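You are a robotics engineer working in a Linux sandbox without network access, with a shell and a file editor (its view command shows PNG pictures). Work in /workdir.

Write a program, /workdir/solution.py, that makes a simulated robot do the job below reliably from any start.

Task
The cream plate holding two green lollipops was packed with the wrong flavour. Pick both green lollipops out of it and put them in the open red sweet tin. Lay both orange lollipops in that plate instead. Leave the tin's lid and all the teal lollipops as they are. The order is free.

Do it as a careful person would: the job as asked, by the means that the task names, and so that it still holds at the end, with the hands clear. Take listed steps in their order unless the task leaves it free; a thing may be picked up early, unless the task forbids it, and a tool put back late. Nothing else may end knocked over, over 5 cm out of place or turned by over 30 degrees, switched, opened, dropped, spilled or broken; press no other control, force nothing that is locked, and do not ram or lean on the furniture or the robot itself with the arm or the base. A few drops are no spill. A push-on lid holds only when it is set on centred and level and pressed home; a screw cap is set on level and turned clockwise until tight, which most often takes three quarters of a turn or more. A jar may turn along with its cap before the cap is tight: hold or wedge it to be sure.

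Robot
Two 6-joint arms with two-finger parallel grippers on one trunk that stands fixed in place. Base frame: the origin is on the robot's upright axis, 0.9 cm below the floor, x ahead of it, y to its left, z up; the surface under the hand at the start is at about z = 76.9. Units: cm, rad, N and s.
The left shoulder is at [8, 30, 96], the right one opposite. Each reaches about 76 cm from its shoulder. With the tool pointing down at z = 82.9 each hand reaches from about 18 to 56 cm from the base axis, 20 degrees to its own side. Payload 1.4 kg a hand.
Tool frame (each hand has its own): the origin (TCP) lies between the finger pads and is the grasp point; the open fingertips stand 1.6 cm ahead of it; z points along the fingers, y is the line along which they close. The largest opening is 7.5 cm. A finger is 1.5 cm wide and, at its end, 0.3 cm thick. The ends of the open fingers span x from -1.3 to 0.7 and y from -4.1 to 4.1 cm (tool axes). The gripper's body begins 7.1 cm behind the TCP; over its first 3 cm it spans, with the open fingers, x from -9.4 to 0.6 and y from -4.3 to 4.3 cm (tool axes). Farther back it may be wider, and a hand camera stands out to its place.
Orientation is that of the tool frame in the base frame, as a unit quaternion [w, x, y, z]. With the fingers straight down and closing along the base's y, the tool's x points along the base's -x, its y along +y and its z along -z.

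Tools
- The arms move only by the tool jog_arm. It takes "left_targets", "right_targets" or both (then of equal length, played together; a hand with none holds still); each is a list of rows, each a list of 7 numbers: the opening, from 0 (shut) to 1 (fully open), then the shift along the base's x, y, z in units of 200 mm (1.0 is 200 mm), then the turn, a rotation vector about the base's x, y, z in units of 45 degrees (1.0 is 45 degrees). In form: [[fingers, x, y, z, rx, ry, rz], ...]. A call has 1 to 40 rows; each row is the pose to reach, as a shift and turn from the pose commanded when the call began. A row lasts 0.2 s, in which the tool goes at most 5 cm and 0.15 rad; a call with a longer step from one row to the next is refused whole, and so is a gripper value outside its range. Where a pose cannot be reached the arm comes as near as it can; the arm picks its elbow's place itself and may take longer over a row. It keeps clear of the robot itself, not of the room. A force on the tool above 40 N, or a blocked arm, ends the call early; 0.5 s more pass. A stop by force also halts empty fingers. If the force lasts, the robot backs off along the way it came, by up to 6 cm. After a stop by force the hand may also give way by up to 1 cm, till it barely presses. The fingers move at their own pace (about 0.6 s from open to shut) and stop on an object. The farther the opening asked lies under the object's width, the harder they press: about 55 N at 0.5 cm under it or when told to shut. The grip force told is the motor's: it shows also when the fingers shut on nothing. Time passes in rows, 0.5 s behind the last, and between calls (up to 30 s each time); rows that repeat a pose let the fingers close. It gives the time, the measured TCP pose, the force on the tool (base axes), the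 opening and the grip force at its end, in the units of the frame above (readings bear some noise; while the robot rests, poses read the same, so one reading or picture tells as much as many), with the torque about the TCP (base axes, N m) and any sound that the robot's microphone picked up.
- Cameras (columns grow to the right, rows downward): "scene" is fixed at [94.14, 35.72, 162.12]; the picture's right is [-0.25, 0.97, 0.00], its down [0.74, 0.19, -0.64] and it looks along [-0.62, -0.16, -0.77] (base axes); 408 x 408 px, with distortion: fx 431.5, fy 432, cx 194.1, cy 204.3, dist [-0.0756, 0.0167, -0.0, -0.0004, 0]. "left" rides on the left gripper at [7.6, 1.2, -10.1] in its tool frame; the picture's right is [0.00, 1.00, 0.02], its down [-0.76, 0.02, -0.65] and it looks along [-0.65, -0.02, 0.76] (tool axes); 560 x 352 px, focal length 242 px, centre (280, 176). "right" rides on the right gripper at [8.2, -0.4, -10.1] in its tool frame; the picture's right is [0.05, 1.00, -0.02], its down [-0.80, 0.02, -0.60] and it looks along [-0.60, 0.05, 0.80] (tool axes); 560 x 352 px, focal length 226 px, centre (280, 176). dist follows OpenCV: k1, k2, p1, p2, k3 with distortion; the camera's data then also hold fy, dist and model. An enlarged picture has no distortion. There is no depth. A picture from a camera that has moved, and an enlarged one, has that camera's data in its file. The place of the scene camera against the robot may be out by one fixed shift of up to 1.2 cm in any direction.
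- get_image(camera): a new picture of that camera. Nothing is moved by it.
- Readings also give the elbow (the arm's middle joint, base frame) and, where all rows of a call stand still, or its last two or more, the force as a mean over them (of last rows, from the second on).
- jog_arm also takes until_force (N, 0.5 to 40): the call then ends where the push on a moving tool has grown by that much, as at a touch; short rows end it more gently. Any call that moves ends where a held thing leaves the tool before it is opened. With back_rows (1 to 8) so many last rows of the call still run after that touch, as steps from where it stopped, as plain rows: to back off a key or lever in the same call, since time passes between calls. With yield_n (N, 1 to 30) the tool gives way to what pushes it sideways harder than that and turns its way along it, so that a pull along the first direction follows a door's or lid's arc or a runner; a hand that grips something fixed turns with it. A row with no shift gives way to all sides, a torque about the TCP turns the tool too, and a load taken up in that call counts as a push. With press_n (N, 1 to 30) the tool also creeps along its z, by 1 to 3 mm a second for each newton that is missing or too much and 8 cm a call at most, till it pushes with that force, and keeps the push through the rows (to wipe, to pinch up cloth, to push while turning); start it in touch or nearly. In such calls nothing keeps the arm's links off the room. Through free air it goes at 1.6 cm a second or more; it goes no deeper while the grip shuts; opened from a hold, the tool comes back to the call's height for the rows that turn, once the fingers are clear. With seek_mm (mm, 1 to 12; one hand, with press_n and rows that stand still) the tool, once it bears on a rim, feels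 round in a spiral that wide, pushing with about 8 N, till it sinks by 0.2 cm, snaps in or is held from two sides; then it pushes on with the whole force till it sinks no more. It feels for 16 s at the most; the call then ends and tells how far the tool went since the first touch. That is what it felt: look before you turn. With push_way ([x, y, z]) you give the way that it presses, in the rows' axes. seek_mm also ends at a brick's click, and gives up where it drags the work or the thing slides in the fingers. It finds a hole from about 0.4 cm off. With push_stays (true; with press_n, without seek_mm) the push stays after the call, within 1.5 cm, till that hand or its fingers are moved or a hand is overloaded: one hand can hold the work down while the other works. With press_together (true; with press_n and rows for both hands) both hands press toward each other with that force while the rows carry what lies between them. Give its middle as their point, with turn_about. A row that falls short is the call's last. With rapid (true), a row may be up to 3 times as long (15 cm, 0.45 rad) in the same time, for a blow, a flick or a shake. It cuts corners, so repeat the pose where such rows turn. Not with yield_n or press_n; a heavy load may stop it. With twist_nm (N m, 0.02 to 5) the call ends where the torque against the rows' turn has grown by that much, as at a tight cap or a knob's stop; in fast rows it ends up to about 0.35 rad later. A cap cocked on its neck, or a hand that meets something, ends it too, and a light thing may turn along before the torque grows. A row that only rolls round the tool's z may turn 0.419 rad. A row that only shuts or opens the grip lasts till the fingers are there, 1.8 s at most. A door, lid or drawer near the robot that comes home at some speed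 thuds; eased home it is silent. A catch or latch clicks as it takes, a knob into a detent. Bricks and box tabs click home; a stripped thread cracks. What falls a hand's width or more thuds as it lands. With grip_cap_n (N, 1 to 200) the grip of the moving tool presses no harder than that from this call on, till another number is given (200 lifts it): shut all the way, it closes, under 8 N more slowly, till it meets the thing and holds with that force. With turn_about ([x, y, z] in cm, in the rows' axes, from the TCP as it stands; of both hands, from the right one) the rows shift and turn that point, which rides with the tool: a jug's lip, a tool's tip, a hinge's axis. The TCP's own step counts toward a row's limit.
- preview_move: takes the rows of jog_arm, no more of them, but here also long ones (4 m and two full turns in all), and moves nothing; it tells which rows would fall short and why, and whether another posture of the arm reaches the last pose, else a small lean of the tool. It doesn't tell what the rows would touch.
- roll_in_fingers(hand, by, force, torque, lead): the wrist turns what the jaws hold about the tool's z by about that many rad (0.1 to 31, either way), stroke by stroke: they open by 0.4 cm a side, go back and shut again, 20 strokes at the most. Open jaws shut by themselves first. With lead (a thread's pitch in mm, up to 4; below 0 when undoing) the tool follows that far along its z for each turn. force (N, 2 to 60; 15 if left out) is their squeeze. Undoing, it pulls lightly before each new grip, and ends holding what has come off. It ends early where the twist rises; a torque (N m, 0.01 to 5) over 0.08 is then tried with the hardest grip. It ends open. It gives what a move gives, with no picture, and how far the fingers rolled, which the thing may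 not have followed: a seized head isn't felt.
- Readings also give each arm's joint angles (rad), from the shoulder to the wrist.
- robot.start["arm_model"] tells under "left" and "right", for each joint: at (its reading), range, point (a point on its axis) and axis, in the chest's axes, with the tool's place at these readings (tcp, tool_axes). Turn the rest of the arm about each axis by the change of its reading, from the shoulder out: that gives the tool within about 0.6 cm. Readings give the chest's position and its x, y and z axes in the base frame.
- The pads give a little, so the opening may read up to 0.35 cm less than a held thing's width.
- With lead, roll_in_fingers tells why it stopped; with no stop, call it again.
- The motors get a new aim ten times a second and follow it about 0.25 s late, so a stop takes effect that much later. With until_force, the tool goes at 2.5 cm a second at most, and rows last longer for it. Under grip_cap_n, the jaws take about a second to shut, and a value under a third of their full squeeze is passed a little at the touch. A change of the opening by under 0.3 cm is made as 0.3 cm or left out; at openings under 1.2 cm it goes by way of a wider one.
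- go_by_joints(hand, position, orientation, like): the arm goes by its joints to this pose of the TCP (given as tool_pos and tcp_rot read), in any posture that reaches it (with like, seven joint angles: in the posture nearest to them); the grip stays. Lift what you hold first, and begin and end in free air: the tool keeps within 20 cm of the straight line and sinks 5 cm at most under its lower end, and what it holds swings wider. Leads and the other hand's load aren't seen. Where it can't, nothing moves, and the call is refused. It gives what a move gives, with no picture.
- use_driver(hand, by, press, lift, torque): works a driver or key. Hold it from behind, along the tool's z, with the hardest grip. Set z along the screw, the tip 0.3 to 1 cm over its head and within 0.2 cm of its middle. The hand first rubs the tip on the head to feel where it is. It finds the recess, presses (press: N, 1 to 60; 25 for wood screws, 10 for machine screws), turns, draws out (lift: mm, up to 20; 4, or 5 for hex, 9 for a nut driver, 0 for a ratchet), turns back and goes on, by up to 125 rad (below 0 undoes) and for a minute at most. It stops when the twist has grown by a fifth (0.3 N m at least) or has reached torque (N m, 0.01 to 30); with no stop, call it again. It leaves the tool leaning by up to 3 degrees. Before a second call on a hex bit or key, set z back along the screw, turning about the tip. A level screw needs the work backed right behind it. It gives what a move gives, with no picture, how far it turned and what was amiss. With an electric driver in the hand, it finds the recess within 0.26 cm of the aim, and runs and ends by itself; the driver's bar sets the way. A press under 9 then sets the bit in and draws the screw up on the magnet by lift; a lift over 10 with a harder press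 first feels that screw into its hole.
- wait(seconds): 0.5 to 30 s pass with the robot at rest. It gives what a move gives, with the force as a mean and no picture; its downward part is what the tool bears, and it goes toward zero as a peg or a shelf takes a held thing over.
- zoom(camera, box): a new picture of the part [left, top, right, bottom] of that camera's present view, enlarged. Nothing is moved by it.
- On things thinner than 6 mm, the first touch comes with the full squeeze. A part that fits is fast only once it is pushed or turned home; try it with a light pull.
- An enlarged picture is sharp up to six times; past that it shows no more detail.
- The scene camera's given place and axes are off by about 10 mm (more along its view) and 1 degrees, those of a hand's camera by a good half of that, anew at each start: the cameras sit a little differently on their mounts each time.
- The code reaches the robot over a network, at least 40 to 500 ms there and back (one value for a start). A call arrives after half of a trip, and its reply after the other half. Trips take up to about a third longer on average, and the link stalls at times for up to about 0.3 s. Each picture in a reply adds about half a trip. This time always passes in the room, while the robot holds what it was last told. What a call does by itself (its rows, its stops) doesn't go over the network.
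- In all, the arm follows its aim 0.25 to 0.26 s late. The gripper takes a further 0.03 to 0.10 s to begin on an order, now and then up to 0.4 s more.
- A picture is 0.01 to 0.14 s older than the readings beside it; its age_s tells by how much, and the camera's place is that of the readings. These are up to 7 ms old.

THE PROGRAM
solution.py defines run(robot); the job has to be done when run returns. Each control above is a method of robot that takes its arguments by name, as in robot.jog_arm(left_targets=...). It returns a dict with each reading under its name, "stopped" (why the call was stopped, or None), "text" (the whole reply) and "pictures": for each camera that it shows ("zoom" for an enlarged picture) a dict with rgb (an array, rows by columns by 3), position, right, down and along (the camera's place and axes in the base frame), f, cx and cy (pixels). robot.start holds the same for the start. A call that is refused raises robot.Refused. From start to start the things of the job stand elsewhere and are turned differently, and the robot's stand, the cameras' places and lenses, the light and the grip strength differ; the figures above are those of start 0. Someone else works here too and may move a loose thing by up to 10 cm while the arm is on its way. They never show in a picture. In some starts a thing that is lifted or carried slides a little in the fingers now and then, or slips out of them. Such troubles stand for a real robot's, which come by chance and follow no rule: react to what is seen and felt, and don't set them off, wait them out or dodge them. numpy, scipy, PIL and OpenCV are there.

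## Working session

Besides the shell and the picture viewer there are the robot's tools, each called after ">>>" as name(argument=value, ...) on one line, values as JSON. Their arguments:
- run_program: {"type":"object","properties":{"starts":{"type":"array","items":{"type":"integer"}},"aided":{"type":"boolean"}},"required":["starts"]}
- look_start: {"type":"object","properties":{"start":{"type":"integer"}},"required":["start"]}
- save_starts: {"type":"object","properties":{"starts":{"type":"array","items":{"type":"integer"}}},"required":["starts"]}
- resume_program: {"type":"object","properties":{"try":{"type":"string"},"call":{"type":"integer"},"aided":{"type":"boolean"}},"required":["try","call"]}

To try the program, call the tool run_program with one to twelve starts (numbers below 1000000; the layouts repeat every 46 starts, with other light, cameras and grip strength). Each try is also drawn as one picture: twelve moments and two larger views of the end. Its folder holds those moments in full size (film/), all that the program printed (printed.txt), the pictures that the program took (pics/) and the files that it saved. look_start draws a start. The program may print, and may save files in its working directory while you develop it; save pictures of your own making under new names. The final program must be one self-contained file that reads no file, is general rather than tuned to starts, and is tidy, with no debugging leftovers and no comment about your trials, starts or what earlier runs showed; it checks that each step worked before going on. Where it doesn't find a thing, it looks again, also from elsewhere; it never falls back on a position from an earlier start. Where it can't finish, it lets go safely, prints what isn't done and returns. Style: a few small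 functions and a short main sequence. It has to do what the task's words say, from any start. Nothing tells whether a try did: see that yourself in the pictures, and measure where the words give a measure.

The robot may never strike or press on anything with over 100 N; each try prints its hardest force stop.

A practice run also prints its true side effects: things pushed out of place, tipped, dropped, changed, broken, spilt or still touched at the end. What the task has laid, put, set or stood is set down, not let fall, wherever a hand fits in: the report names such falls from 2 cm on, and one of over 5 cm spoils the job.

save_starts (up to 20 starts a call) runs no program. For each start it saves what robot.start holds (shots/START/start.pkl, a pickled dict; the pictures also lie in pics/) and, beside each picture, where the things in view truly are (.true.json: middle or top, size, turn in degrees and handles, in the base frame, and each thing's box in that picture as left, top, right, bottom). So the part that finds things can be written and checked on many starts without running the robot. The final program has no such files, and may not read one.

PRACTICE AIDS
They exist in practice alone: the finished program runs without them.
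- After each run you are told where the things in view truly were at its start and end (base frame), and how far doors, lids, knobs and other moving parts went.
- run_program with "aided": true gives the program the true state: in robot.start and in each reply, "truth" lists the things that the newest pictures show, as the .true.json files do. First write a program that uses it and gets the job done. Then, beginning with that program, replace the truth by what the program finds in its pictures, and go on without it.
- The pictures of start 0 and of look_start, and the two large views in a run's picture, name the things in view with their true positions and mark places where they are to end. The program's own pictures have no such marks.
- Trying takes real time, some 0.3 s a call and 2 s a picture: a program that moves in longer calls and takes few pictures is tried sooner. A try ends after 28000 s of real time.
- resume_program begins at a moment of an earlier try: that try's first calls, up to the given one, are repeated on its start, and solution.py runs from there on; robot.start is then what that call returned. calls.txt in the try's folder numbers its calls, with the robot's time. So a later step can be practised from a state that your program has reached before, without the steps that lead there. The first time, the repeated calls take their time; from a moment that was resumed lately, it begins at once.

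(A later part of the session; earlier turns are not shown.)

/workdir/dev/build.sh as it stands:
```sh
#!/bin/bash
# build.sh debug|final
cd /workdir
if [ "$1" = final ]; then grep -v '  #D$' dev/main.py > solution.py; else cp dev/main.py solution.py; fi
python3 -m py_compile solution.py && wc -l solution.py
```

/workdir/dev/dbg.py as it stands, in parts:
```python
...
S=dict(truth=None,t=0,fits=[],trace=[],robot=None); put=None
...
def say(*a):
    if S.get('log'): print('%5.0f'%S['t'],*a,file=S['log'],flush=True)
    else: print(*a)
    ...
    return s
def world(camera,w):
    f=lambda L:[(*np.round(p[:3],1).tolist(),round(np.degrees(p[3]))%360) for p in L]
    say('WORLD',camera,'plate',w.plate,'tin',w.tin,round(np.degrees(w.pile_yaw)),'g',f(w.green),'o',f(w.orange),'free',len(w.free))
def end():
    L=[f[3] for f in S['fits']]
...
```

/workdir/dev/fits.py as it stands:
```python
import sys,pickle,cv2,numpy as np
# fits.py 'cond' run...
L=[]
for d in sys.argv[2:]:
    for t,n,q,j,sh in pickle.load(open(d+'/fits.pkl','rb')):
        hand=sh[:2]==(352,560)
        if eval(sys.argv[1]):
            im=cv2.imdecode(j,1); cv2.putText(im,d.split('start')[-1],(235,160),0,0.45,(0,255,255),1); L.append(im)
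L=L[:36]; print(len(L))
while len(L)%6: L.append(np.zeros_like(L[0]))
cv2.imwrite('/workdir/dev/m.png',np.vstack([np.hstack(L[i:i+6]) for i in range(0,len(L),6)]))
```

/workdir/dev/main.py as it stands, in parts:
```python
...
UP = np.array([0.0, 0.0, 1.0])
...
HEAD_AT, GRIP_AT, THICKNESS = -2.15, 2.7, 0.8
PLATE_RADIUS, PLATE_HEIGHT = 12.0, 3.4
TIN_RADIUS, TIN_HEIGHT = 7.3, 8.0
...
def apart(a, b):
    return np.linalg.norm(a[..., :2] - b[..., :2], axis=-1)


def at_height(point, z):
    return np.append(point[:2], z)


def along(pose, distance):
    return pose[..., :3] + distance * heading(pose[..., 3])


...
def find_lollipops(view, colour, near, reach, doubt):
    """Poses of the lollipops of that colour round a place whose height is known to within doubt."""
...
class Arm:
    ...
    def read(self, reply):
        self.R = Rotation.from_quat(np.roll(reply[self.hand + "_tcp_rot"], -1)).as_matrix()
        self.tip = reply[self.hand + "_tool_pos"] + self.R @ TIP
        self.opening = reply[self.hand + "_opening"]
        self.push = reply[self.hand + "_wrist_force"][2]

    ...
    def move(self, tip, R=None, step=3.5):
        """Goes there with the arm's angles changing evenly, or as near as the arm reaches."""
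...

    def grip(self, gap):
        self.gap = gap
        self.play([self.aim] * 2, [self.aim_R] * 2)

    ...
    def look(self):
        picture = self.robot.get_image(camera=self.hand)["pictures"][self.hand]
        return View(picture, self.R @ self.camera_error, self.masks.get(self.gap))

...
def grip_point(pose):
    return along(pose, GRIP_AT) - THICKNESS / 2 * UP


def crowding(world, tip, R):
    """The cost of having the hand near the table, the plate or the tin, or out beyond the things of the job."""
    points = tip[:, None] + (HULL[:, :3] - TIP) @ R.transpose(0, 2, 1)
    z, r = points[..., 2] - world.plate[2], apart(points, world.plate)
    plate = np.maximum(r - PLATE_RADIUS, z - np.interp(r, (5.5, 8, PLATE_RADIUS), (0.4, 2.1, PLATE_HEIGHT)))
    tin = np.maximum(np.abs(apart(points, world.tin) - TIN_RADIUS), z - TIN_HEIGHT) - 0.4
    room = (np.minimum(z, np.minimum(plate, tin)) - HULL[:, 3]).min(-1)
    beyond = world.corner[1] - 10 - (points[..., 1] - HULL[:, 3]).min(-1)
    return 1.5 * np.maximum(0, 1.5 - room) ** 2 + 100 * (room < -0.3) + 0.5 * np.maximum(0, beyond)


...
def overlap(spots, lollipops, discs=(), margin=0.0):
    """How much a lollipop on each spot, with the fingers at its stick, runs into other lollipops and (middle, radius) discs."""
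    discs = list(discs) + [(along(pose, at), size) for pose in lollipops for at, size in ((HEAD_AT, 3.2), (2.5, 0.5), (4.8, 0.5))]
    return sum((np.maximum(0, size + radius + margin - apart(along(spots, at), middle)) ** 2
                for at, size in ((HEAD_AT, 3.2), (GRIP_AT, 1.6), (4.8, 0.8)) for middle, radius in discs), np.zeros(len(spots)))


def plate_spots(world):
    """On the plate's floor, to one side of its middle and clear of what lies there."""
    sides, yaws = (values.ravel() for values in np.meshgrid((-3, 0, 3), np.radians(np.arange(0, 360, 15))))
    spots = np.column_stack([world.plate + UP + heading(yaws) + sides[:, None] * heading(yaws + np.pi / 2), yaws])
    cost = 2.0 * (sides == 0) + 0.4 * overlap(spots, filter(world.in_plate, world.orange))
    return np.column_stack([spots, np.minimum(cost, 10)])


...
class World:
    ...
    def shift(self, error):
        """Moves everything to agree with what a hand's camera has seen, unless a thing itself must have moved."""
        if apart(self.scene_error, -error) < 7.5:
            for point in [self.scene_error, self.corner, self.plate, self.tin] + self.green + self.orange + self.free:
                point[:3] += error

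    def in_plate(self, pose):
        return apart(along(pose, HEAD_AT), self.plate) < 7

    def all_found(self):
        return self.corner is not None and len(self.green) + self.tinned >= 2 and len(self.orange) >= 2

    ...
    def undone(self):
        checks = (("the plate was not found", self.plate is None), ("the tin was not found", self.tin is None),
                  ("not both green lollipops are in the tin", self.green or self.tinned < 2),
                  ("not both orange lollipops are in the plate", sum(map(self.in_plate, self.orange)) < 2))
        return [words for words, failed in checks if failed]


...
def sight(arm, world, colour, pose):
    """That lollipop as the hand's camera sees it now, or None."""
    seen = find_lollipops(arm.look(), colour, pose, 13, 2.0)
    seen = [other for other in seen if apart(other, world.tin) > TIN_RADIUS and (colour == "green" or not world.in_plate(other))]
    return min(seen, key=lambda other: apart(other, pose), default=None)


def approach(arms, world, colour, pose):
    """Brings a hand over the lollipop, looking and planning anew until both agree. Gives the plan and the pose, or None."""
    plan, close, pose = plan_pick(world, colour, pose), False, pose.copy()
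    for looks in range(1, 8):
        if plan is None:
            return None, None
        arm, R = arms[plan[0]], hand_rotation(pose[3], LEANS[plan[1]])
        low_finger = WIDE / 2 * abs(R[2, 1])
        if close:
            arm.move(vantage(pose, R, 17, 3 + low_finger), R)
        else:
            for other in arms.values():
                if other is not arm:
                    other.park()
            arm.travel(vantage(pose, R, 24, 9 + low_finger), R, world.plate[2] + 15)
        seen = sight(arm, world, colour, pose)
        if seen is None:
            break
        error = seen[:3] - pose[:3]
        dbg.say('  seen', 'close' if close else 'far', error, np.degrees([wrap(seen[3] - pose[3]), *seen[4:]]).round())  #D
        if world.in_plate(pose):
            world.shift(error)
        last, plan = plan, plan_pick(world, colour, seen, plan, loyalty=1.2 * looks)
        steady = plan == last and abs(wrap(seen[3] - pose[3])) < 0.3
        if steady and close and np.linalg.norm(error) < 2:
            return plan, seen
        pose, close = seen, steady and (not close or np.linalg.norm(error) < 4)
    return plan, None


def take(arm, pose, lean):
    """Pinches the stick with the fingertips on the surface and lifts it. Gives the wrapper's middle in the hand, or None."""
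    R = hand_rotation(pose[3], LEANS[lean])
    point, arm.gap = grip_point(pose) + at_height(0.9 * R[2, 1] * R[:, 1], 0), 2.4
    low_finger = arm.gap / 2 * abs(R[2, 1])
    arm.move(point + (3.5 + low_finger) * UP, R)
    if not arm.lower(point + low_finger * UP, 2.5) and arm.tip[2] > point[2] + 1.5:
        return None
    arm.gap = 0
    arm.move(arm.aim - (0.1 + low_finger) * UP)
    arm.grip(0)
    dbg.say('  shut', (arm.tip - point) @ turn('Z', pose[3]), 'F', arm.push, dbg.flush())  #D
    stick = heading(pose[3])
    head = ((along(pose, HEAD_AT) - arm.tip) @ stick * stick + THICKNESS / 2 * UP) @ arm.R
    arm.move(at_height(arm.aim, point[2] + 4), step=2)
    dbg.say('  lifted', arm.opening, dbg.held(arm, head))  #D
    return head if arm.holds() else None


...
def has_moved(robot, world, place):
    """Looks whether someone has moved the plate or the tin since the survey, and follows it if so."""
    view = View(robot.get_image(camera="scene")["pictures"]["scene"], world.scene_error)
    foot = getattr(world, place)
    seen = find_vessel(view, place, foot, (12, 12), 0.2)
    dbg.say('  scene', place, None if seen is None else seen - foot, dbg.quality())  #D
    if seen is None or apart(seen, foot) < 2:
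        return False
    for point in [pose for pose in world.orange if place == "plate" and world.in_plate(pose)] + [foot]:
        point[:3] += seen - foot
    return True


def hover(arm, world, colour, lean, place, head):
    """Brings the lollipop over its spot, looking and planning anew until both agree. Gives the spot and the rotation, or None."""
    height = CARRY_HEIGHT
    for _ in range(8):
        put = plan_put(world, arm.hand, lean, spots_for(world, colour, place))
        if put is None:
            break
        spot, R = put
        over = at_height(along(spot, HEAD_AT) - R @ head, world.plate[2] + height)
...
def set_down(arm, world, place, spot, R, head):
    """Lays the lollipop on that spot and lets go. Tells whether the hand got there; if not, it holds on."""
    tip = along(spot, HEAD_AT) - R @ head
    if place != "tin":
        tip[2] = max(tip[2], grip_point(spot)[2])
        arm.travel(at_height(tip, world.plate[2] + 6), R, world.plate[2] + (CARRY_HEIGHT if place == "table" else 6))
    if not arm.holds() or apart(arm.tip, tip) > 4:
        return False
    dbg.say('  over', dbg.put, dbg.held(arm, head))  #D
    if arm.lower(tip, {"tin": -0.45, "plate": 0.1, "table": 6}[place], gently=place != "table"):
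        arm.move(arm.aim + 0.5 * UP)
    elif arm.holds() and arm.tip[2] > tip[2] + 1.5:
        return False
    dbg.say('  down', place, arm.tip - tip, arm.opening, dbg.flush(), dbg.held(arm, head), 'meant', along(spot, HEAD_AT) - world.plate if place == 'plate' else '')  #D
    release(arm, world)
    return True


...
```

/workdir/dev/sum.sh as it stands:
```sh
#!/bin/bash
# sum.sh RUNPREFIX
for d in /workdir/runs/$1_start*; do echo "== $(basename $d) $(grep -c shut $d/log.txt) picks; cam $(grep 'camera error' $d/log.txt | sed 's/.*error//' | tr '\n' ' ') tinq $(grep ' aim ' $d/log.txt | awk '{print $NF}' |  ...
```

>>> run_program(starts=[70,73,75,81,77,30], aided=true)

```text
start 70: the program ran to its end; ended at 258 s after 231 calls; force stops 0; side effects: none; picture: runs/017_start70/film.png
truly, at the start (base frame, cm): lollipop middle [44.5, 12.1, 77.7], turned 106.0 degrees; tin top [49.1, 36.2, 77.1], turned -83.0 degrees; lollipop middle [49.2, 14.2, 77.8], turned 115.0 degrees; lollipop middle [42.6, -10.9, 77.1], turned -140.0 degrees; plate middle [47.5, 11.8, 78.4], turned 25.0 degrees; lollipop middle [57.4, -14.5, 77.1], turned -73.0 degrees; sweet tin middle [49.1, 36.2, 80.7], turned -83.0 degrees; lollipop middle [49.1, 37.6, 80.7], turned 147.0 degrees; lollipop middle [49.6, 34.8, 79.9], turned -128.0 degrees; lollipop middle [48.8, 36.9, 79.1], turned 167.0 degrees; lollipop middle [49.1, 35.3, 78.3], turned -148.0 degrees; lollipop gift pack middle [45.8, -56.4, 82.7], turned -2.0 degrees; lollipop gift pack middle [45.9, -57.1, 90.7], turned 3.0 degrees; lollipop gift pack middle [45.9, -56.8, 86.7], turned -172.0 degrees; lollipop gift pack middle [45.8, -56.3, 78.7], turned -172.0 degrees; lid middle [65.7, 45.4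, 78.9], turned -83.0 degrees
truly, at the end (base frame, cm): lollipop middle [48.4, 36.4, 82.3], turned -179.0 degrees; lollipop middle [48.8, 36.3, 81.5], turned -178.0 degrees; lollipop middle [46.4, 15.1, 77.9], turned 50.0 degrees; plate middle [48.5, 12.1, 78.4], turned 24.0 degrees; lollipop middle [54.0, 13.0, 78.4], turned -87.0 degrees; lollipop gift pack middle [45.9, -57.1, 90.7], turned 3.0 degrees; sweet tin middle [49.1, 36.2, 80.7], turned -83.0 degrees; lollipop middle [49.3, 37.4, 80.7], turned 147.0 degrees; lollipop gift pack middle [45.9, -56.8, 86.7], turned -172.0 degrees; lollipop middle [49.6, 34.7, 79.9], turned -128.0 degrees; lollipop gift pack middle [45.8, -56.4, 82.7], turned -2.0 degrees; lollipop middle [49.1, 35.3, 78.3], turned -148.0 degrees; lollipop gift pack middle [45.8, -56.3, 78.7], turned -172.0 degrees
Done.
t 256.6

start 73: the program ran to its end; ended at 313 s after 252 calls; force stops 0; side effects: none; picture: runs/017_start73/film.png
truly, at the start (base frame, cm): lollipop middle [51.3, 24.1, 76.6], turned -166.0 degrees; tin top [39.9, 47.5, 75.9], turned -85.0 degrees; lollipop middle [50.1, 29.1, 76.5], turned -165.0 degrees; lollipop middle [38.2, 2.1, 75.9], turned -82.0 degrees; plate middle [52.2, 27.0, 77.2], turned 104.0 degrees; lollipop middle [56.4, -2.0, 75.9], turned -28.0 degrees; lollipop gift pack middle [44.9, -60.2, 81.5], turned -5.0 degrees; lollipop gift pack middle [45.0, -60.9, 89.5], turned 0.0 degrees; lollipop gift pack middle [45.0, -60.6, 85.5], turned -175.0 degrees; lollipop gift pack middle [44.9, -60.2, 77.5], turned -175.0 degrees; lollipop middle [40.0, 48.8, 79.5], turned 145.0 degrees; sweet tin middle [39.9, 47.5, 79.5], turned -85.0 degrees; lollipop middle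 [40.3, 46.0, 78.7], turned -130.0 degrees; lollipop middle [39.7, 48.1, 77.9], turned 165.0 degrees; lollipop middle [39.9, 46.6, 77.1], turned -150.0 degrees; lollipop middle [39.6, 47.4, 76.3], turned -175.0 degrees
truly, at the end (base frame, cm): lollipop middle [39.3, 48.0, 80.3], turned 160.0 degrees; tin top [39.9, 47.5, 75.9], turned -85.0 degrees; lollipop middle [39.5, 47.9, 81.1], turned 161.0 degrees; lollipop middle [54.8, 23.7, 76.6], turned -121.0 degrees; plate middle [52.2, 26.1, 77.2], turned 106.0 degrees; lollipop middle [49.7, 27.8, 76.5], turned 77.0 degrees; lollipop middle [40.0, 48.8, 79.5], turned 145.0 degrees; sweet tin middle [39.9, 47.5, 79.5], turned -85.0 degrees; lollipop middle [40.3, 46.0, 78.7], turned -130.0 degrees; lollipop gift pack middle [45.0, -60.9, 89.5], turned 0.0 degrees; lollipop gift pack middle [45.0, -60.6, 85.5], turned -175.0 degrees; lollipop gift pack middle [44.9, -60.2, 81.5], turned -5.0 degrees; lollipop gift pack middle [44.9, -60.2, 77.5], turned -175.0 degrees
Done.
t 310.7

start 75: the program ran to its end; ended at 210 s after 205 calls; force stops 0; side effects: none; picture: runs/017_start75/film.png
truly, at the start (base frame, cm): lollipop middle [42.3, 14.3, 77.3], turned 71.0 degrees; tin top [45.3, 39.3, 76.7], turned -93.0 degrees; lollipop middle [46.7, 11.8, 77.2], turned 70.0 degrees; lollipop middle [37.5, -10.8, 76.7], turned 16.0 degrees; plate middle [44.6, 12.4, 78.0], turned -20.0 degrees; lollipop middle [50.8, -9.5, 76.7], turned -23.0 degrees; sweet tin middle [45.3, 39.3, 80.3], turned -93.0 degrees; lollipop middle [45.5, 40.6, 80.3], turned 137.0 degrees; lollipop middle [45.5, 37.8, 79.5], turned -138.0 degrees; lollipop middle [45.1, 40.0, 78.7], turned 157.0 degrees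; lollipop middle [45.1, 38.4, 77.9], turned -158.0 degrees; lollipop middle [45.0, 39.3, 77.1], turned 177.0 degrees; lollipop gift pack middle [35.2, -67.6, 82.3], turned -13.0 degrees; lollipop gift pack middle [35.2, -68.4, 90.3], turned -8.0 degrees; lollipop gift pack middle [35.2, -68.1, 86.3], turned 177.0 degrees; lollipop gift pack middle [35.2, -67.6, 78.3], turned 177.0 degrees
truly, at the end (base frame, cm): lollipop middle [44.5, 39.2, 81.9], turned 179.0 degrees; lollipop middle [45.0, 39.4, 81.1], turned 179.0 degrees; lollipop middle [46.8, 10.6, 77.4], turned 46.0 degrees; plate middle [44.0, 12.6, 78.0], turned -22.0 degrees; lollipop middle [43.0, 15.0, 77.6], turned 88.0 degrees; sweet tin middle [45.3, 39.3, 80.3], turned -93.0 degrees; lollipop middle [45.5, 40.6, 80.3], turned 137.0 degrees; lollipop middle [45.5, 37.8, 79.5], turned -138.0 degrees; lollipop middle [45.1, 40.0, 78.7], turned 157.0 degrees; lollipop middle [45.1, 38.4, 77.9], turned -158.0 degrees; lollipop middle [45.0, 39.3, 77.1], turned 177.0 degrees; lollipop gift pack middle [35.2, -68.4, 90.3], turned -8.0 degrees; lollipop gift pack middle [35.2, -68.1, 86.3], turned 177.0 degrees; lollipop gift pack middle [35.2, -67.6, 82.3], turned -13.0 degrees; lollipop gift pack middle [35.2, -67.6, 78.3], turned 177.0 degrees
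Done.
t 208.4

start 81: the program ran to its end; ended at 378 s after 339 calls; force stops 0; side effects: none; picture: runs/017_start81/film.png
truly, at the start (base frame, cm): lollipop middle [48.4, -16.4, 77.3], turned 179.0 degrees; tin top [52.6, 10.1, 76.7], turned -96.0 degrees; lollipop middle [47.8, -11.3, 77.3], turned -174.0 degrees; lollipop middle [38.2, -38.4, 76.7], turned -95.0 degrees; plate middle [49.6, -13.6, 78.0], turned 96.0 degrees; lollipop middle [60.8, -36.2, 76.7], turned 60.0 degrees; sweet tin middle [52.6, 10.1, 80.3], turned -96.0 degrees; lollipop middle [52.9, 11.4, 80.3], turned 134.0 degrees; lollipop middle [52.7, 8.6, 79.5], turned -141.0 degrees; lollipop middle [52.5, 10.8, 78.7], turned 154.0 degrees; lollipop middle [52.3, 10.1, 77.1], turned 174.0 degrees
truly, at the end (base frame, cm): lollipop middle [52.1, 9.9, 81.0], turned 179.0 degrees; tin top [52.6, 10.1, 76.7], turned -96.0 degrees; lollipop middle [52.2, 10.2, 81.8], turned 169.0 degrees; lollipop middle [51.7, -7.0, 78.8], turned 50.0 degrees; plate middle [49.9, -14.4, 78.0], turned 110.0 degrees; lollipop middle [52.0, -12.9, 77.3], turned 83.0 degrees; lollipop gift pack middle [37.6, -73.6, 90.3], turned 2.0 degrees; lollipop gift pack middle [37.6, -73.3, 86.3], turned -173.0 degrees; lollipop gift pack middle [37.5, -72.9, 82.3], turned -3.0 degrees; sweet tin middle [52.6, 10.1, 80.3], turned -96.0 degrees
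Done.
t 376.7

start 77: the program ran to its end; ended at 352 s after 313 calls; force stops 0; side effects: none; picture: runs/017_start77/film.png
truly, at the start (base frame, cm): lollipop middle [48.6, 1.4, 76.6], turned -12.0 degrees; tin top [43.4, 20.5, 76.0], turned -91.0 degrees; lollipop middle [47.6, -3.8, 76.6], turned -11.0 degrees; lollipop middle [37.9, -23.2, 76.0], turned 97.0 degrees; plate middle [46.6, -0.9, 77.3], turned -101.0 degrees; lollipop middle [51.0, -22.4, 76.0], turned -113.0 degrees; lollipop middle [43.6, 21.9, 79.6], turned 139.0 degrees; sweet tin middle [43.4, 20.5, 79.6], turned -91.0 degrees; lollipop middle [43.7, 19.1, 78.8], turned -136.0 degrees; lollipop middle [43.2, 21.2, 78.0], turned 159.0 degrees; lollipop middle [43.3, 19.7, 77.2], turned -156.0 degrees; lollipop middle [43.1, 20.5, 76.4], turned 179.0 degrees; lid middle [66.9, 34.3, 77.7], turned -43.0 degrees
truly, at the end (base frame, cm): lollipop middle [43.6, 20.8, 81.1], turned -160.0 degrees; lollipop middle [43.5, 20.7, 80.3], turned -173.0 degrees; lollipop middle [44.9, 1.2, 76.5], turned 110.0 degrees; plate middle [47.9, 1.0, 77.3], turned -98.0 degrees; lollipop middle [50.1, -1.6, 76.8], turned -106.0 degrees; lollipop gift pack middle [35.8, -59.2, 89.6], turned 1.0 degrees; lollipop gift pack middle [35.8, -58.9, 85.6], turned -174.0 degrees; lollipop gift pack middle [35.7, -58.5, 81.6], turned -4.0 degrees; sweet tin middle [43.4, 20.5, 79.6], turned -91.0 degrees; lollipop middle [43.8, 21.9, 79.5], turned 139.0 degrees; lollipop gift pack middle [35.7, -58.4, 77.6], turned -174.0 degrees; lollipop middle [43.8, 19.1, 78.7], turned -136.0 degrees; lollipop middle [43.3, 21.2, 77.9], turned 159.0 degrees; lollipop middle [43.3, 19.7, 77.1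], turned -156.0 degrees; lollipop middle [43.1, 20.5, 76.3], turned 179.0 degrees
Done.
t 351.0

start 30: the program ran to its end; ended at 602 s after 425 calls; force stops 0; side effects: none; picture: runs/017_start30/film.png
truly, at the start (base frame, cm): lollipop middle [63.1, 1.4, 76.9], turned -27.0 degrees; lollipop middle [61.1, -3.4, 76.9], turned -22.0 degrees; lollipop middle [51.9, -19.8, 76.2], turned 59.0 degrees; plate middle [60.7, -0.4, 77.5], turned -112.0 degrees; lollipop middle [69.1, -23.6, 76.2], turned -16.0 degrees; sweet tin middle [60.3, 23.9, 79.8], turned -93.0 degrees
truly, at the end (base frame, cm): lollipop middle [60.5, 23.6, 80.6], turned -166.0 degrees; lollipop middle [60.4, 23.9, 81.4], turned -166.0 degrees; lollipop middle [51.9, -19.8, 76.2], turned 59.0 degrees; plate middle [61.0, -0.3, 77.5], turned -112.0 degrees; lollipop middle [63.2, -26.2, 76.2], turned -18.0 degrees; lollipop gift pack middle [36.4, -69.4, 89.8], turned -50.0 degrees; lollipop gift pack middle [37.0, -69.2, 85.8], turned 135.0 degrees; lollipop gift pack middle [37.6, -68.9, 81.8], turned -55.0 degrees; lollipop gift pack middle [37.8, -68.9, 77.8], turned 135.0 degrees; sweet tin middle [60.3, 23.9, 79.8], turned -93.0 degrees
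Not done: not both orange lollipops are in the plate.
t 600.5
```

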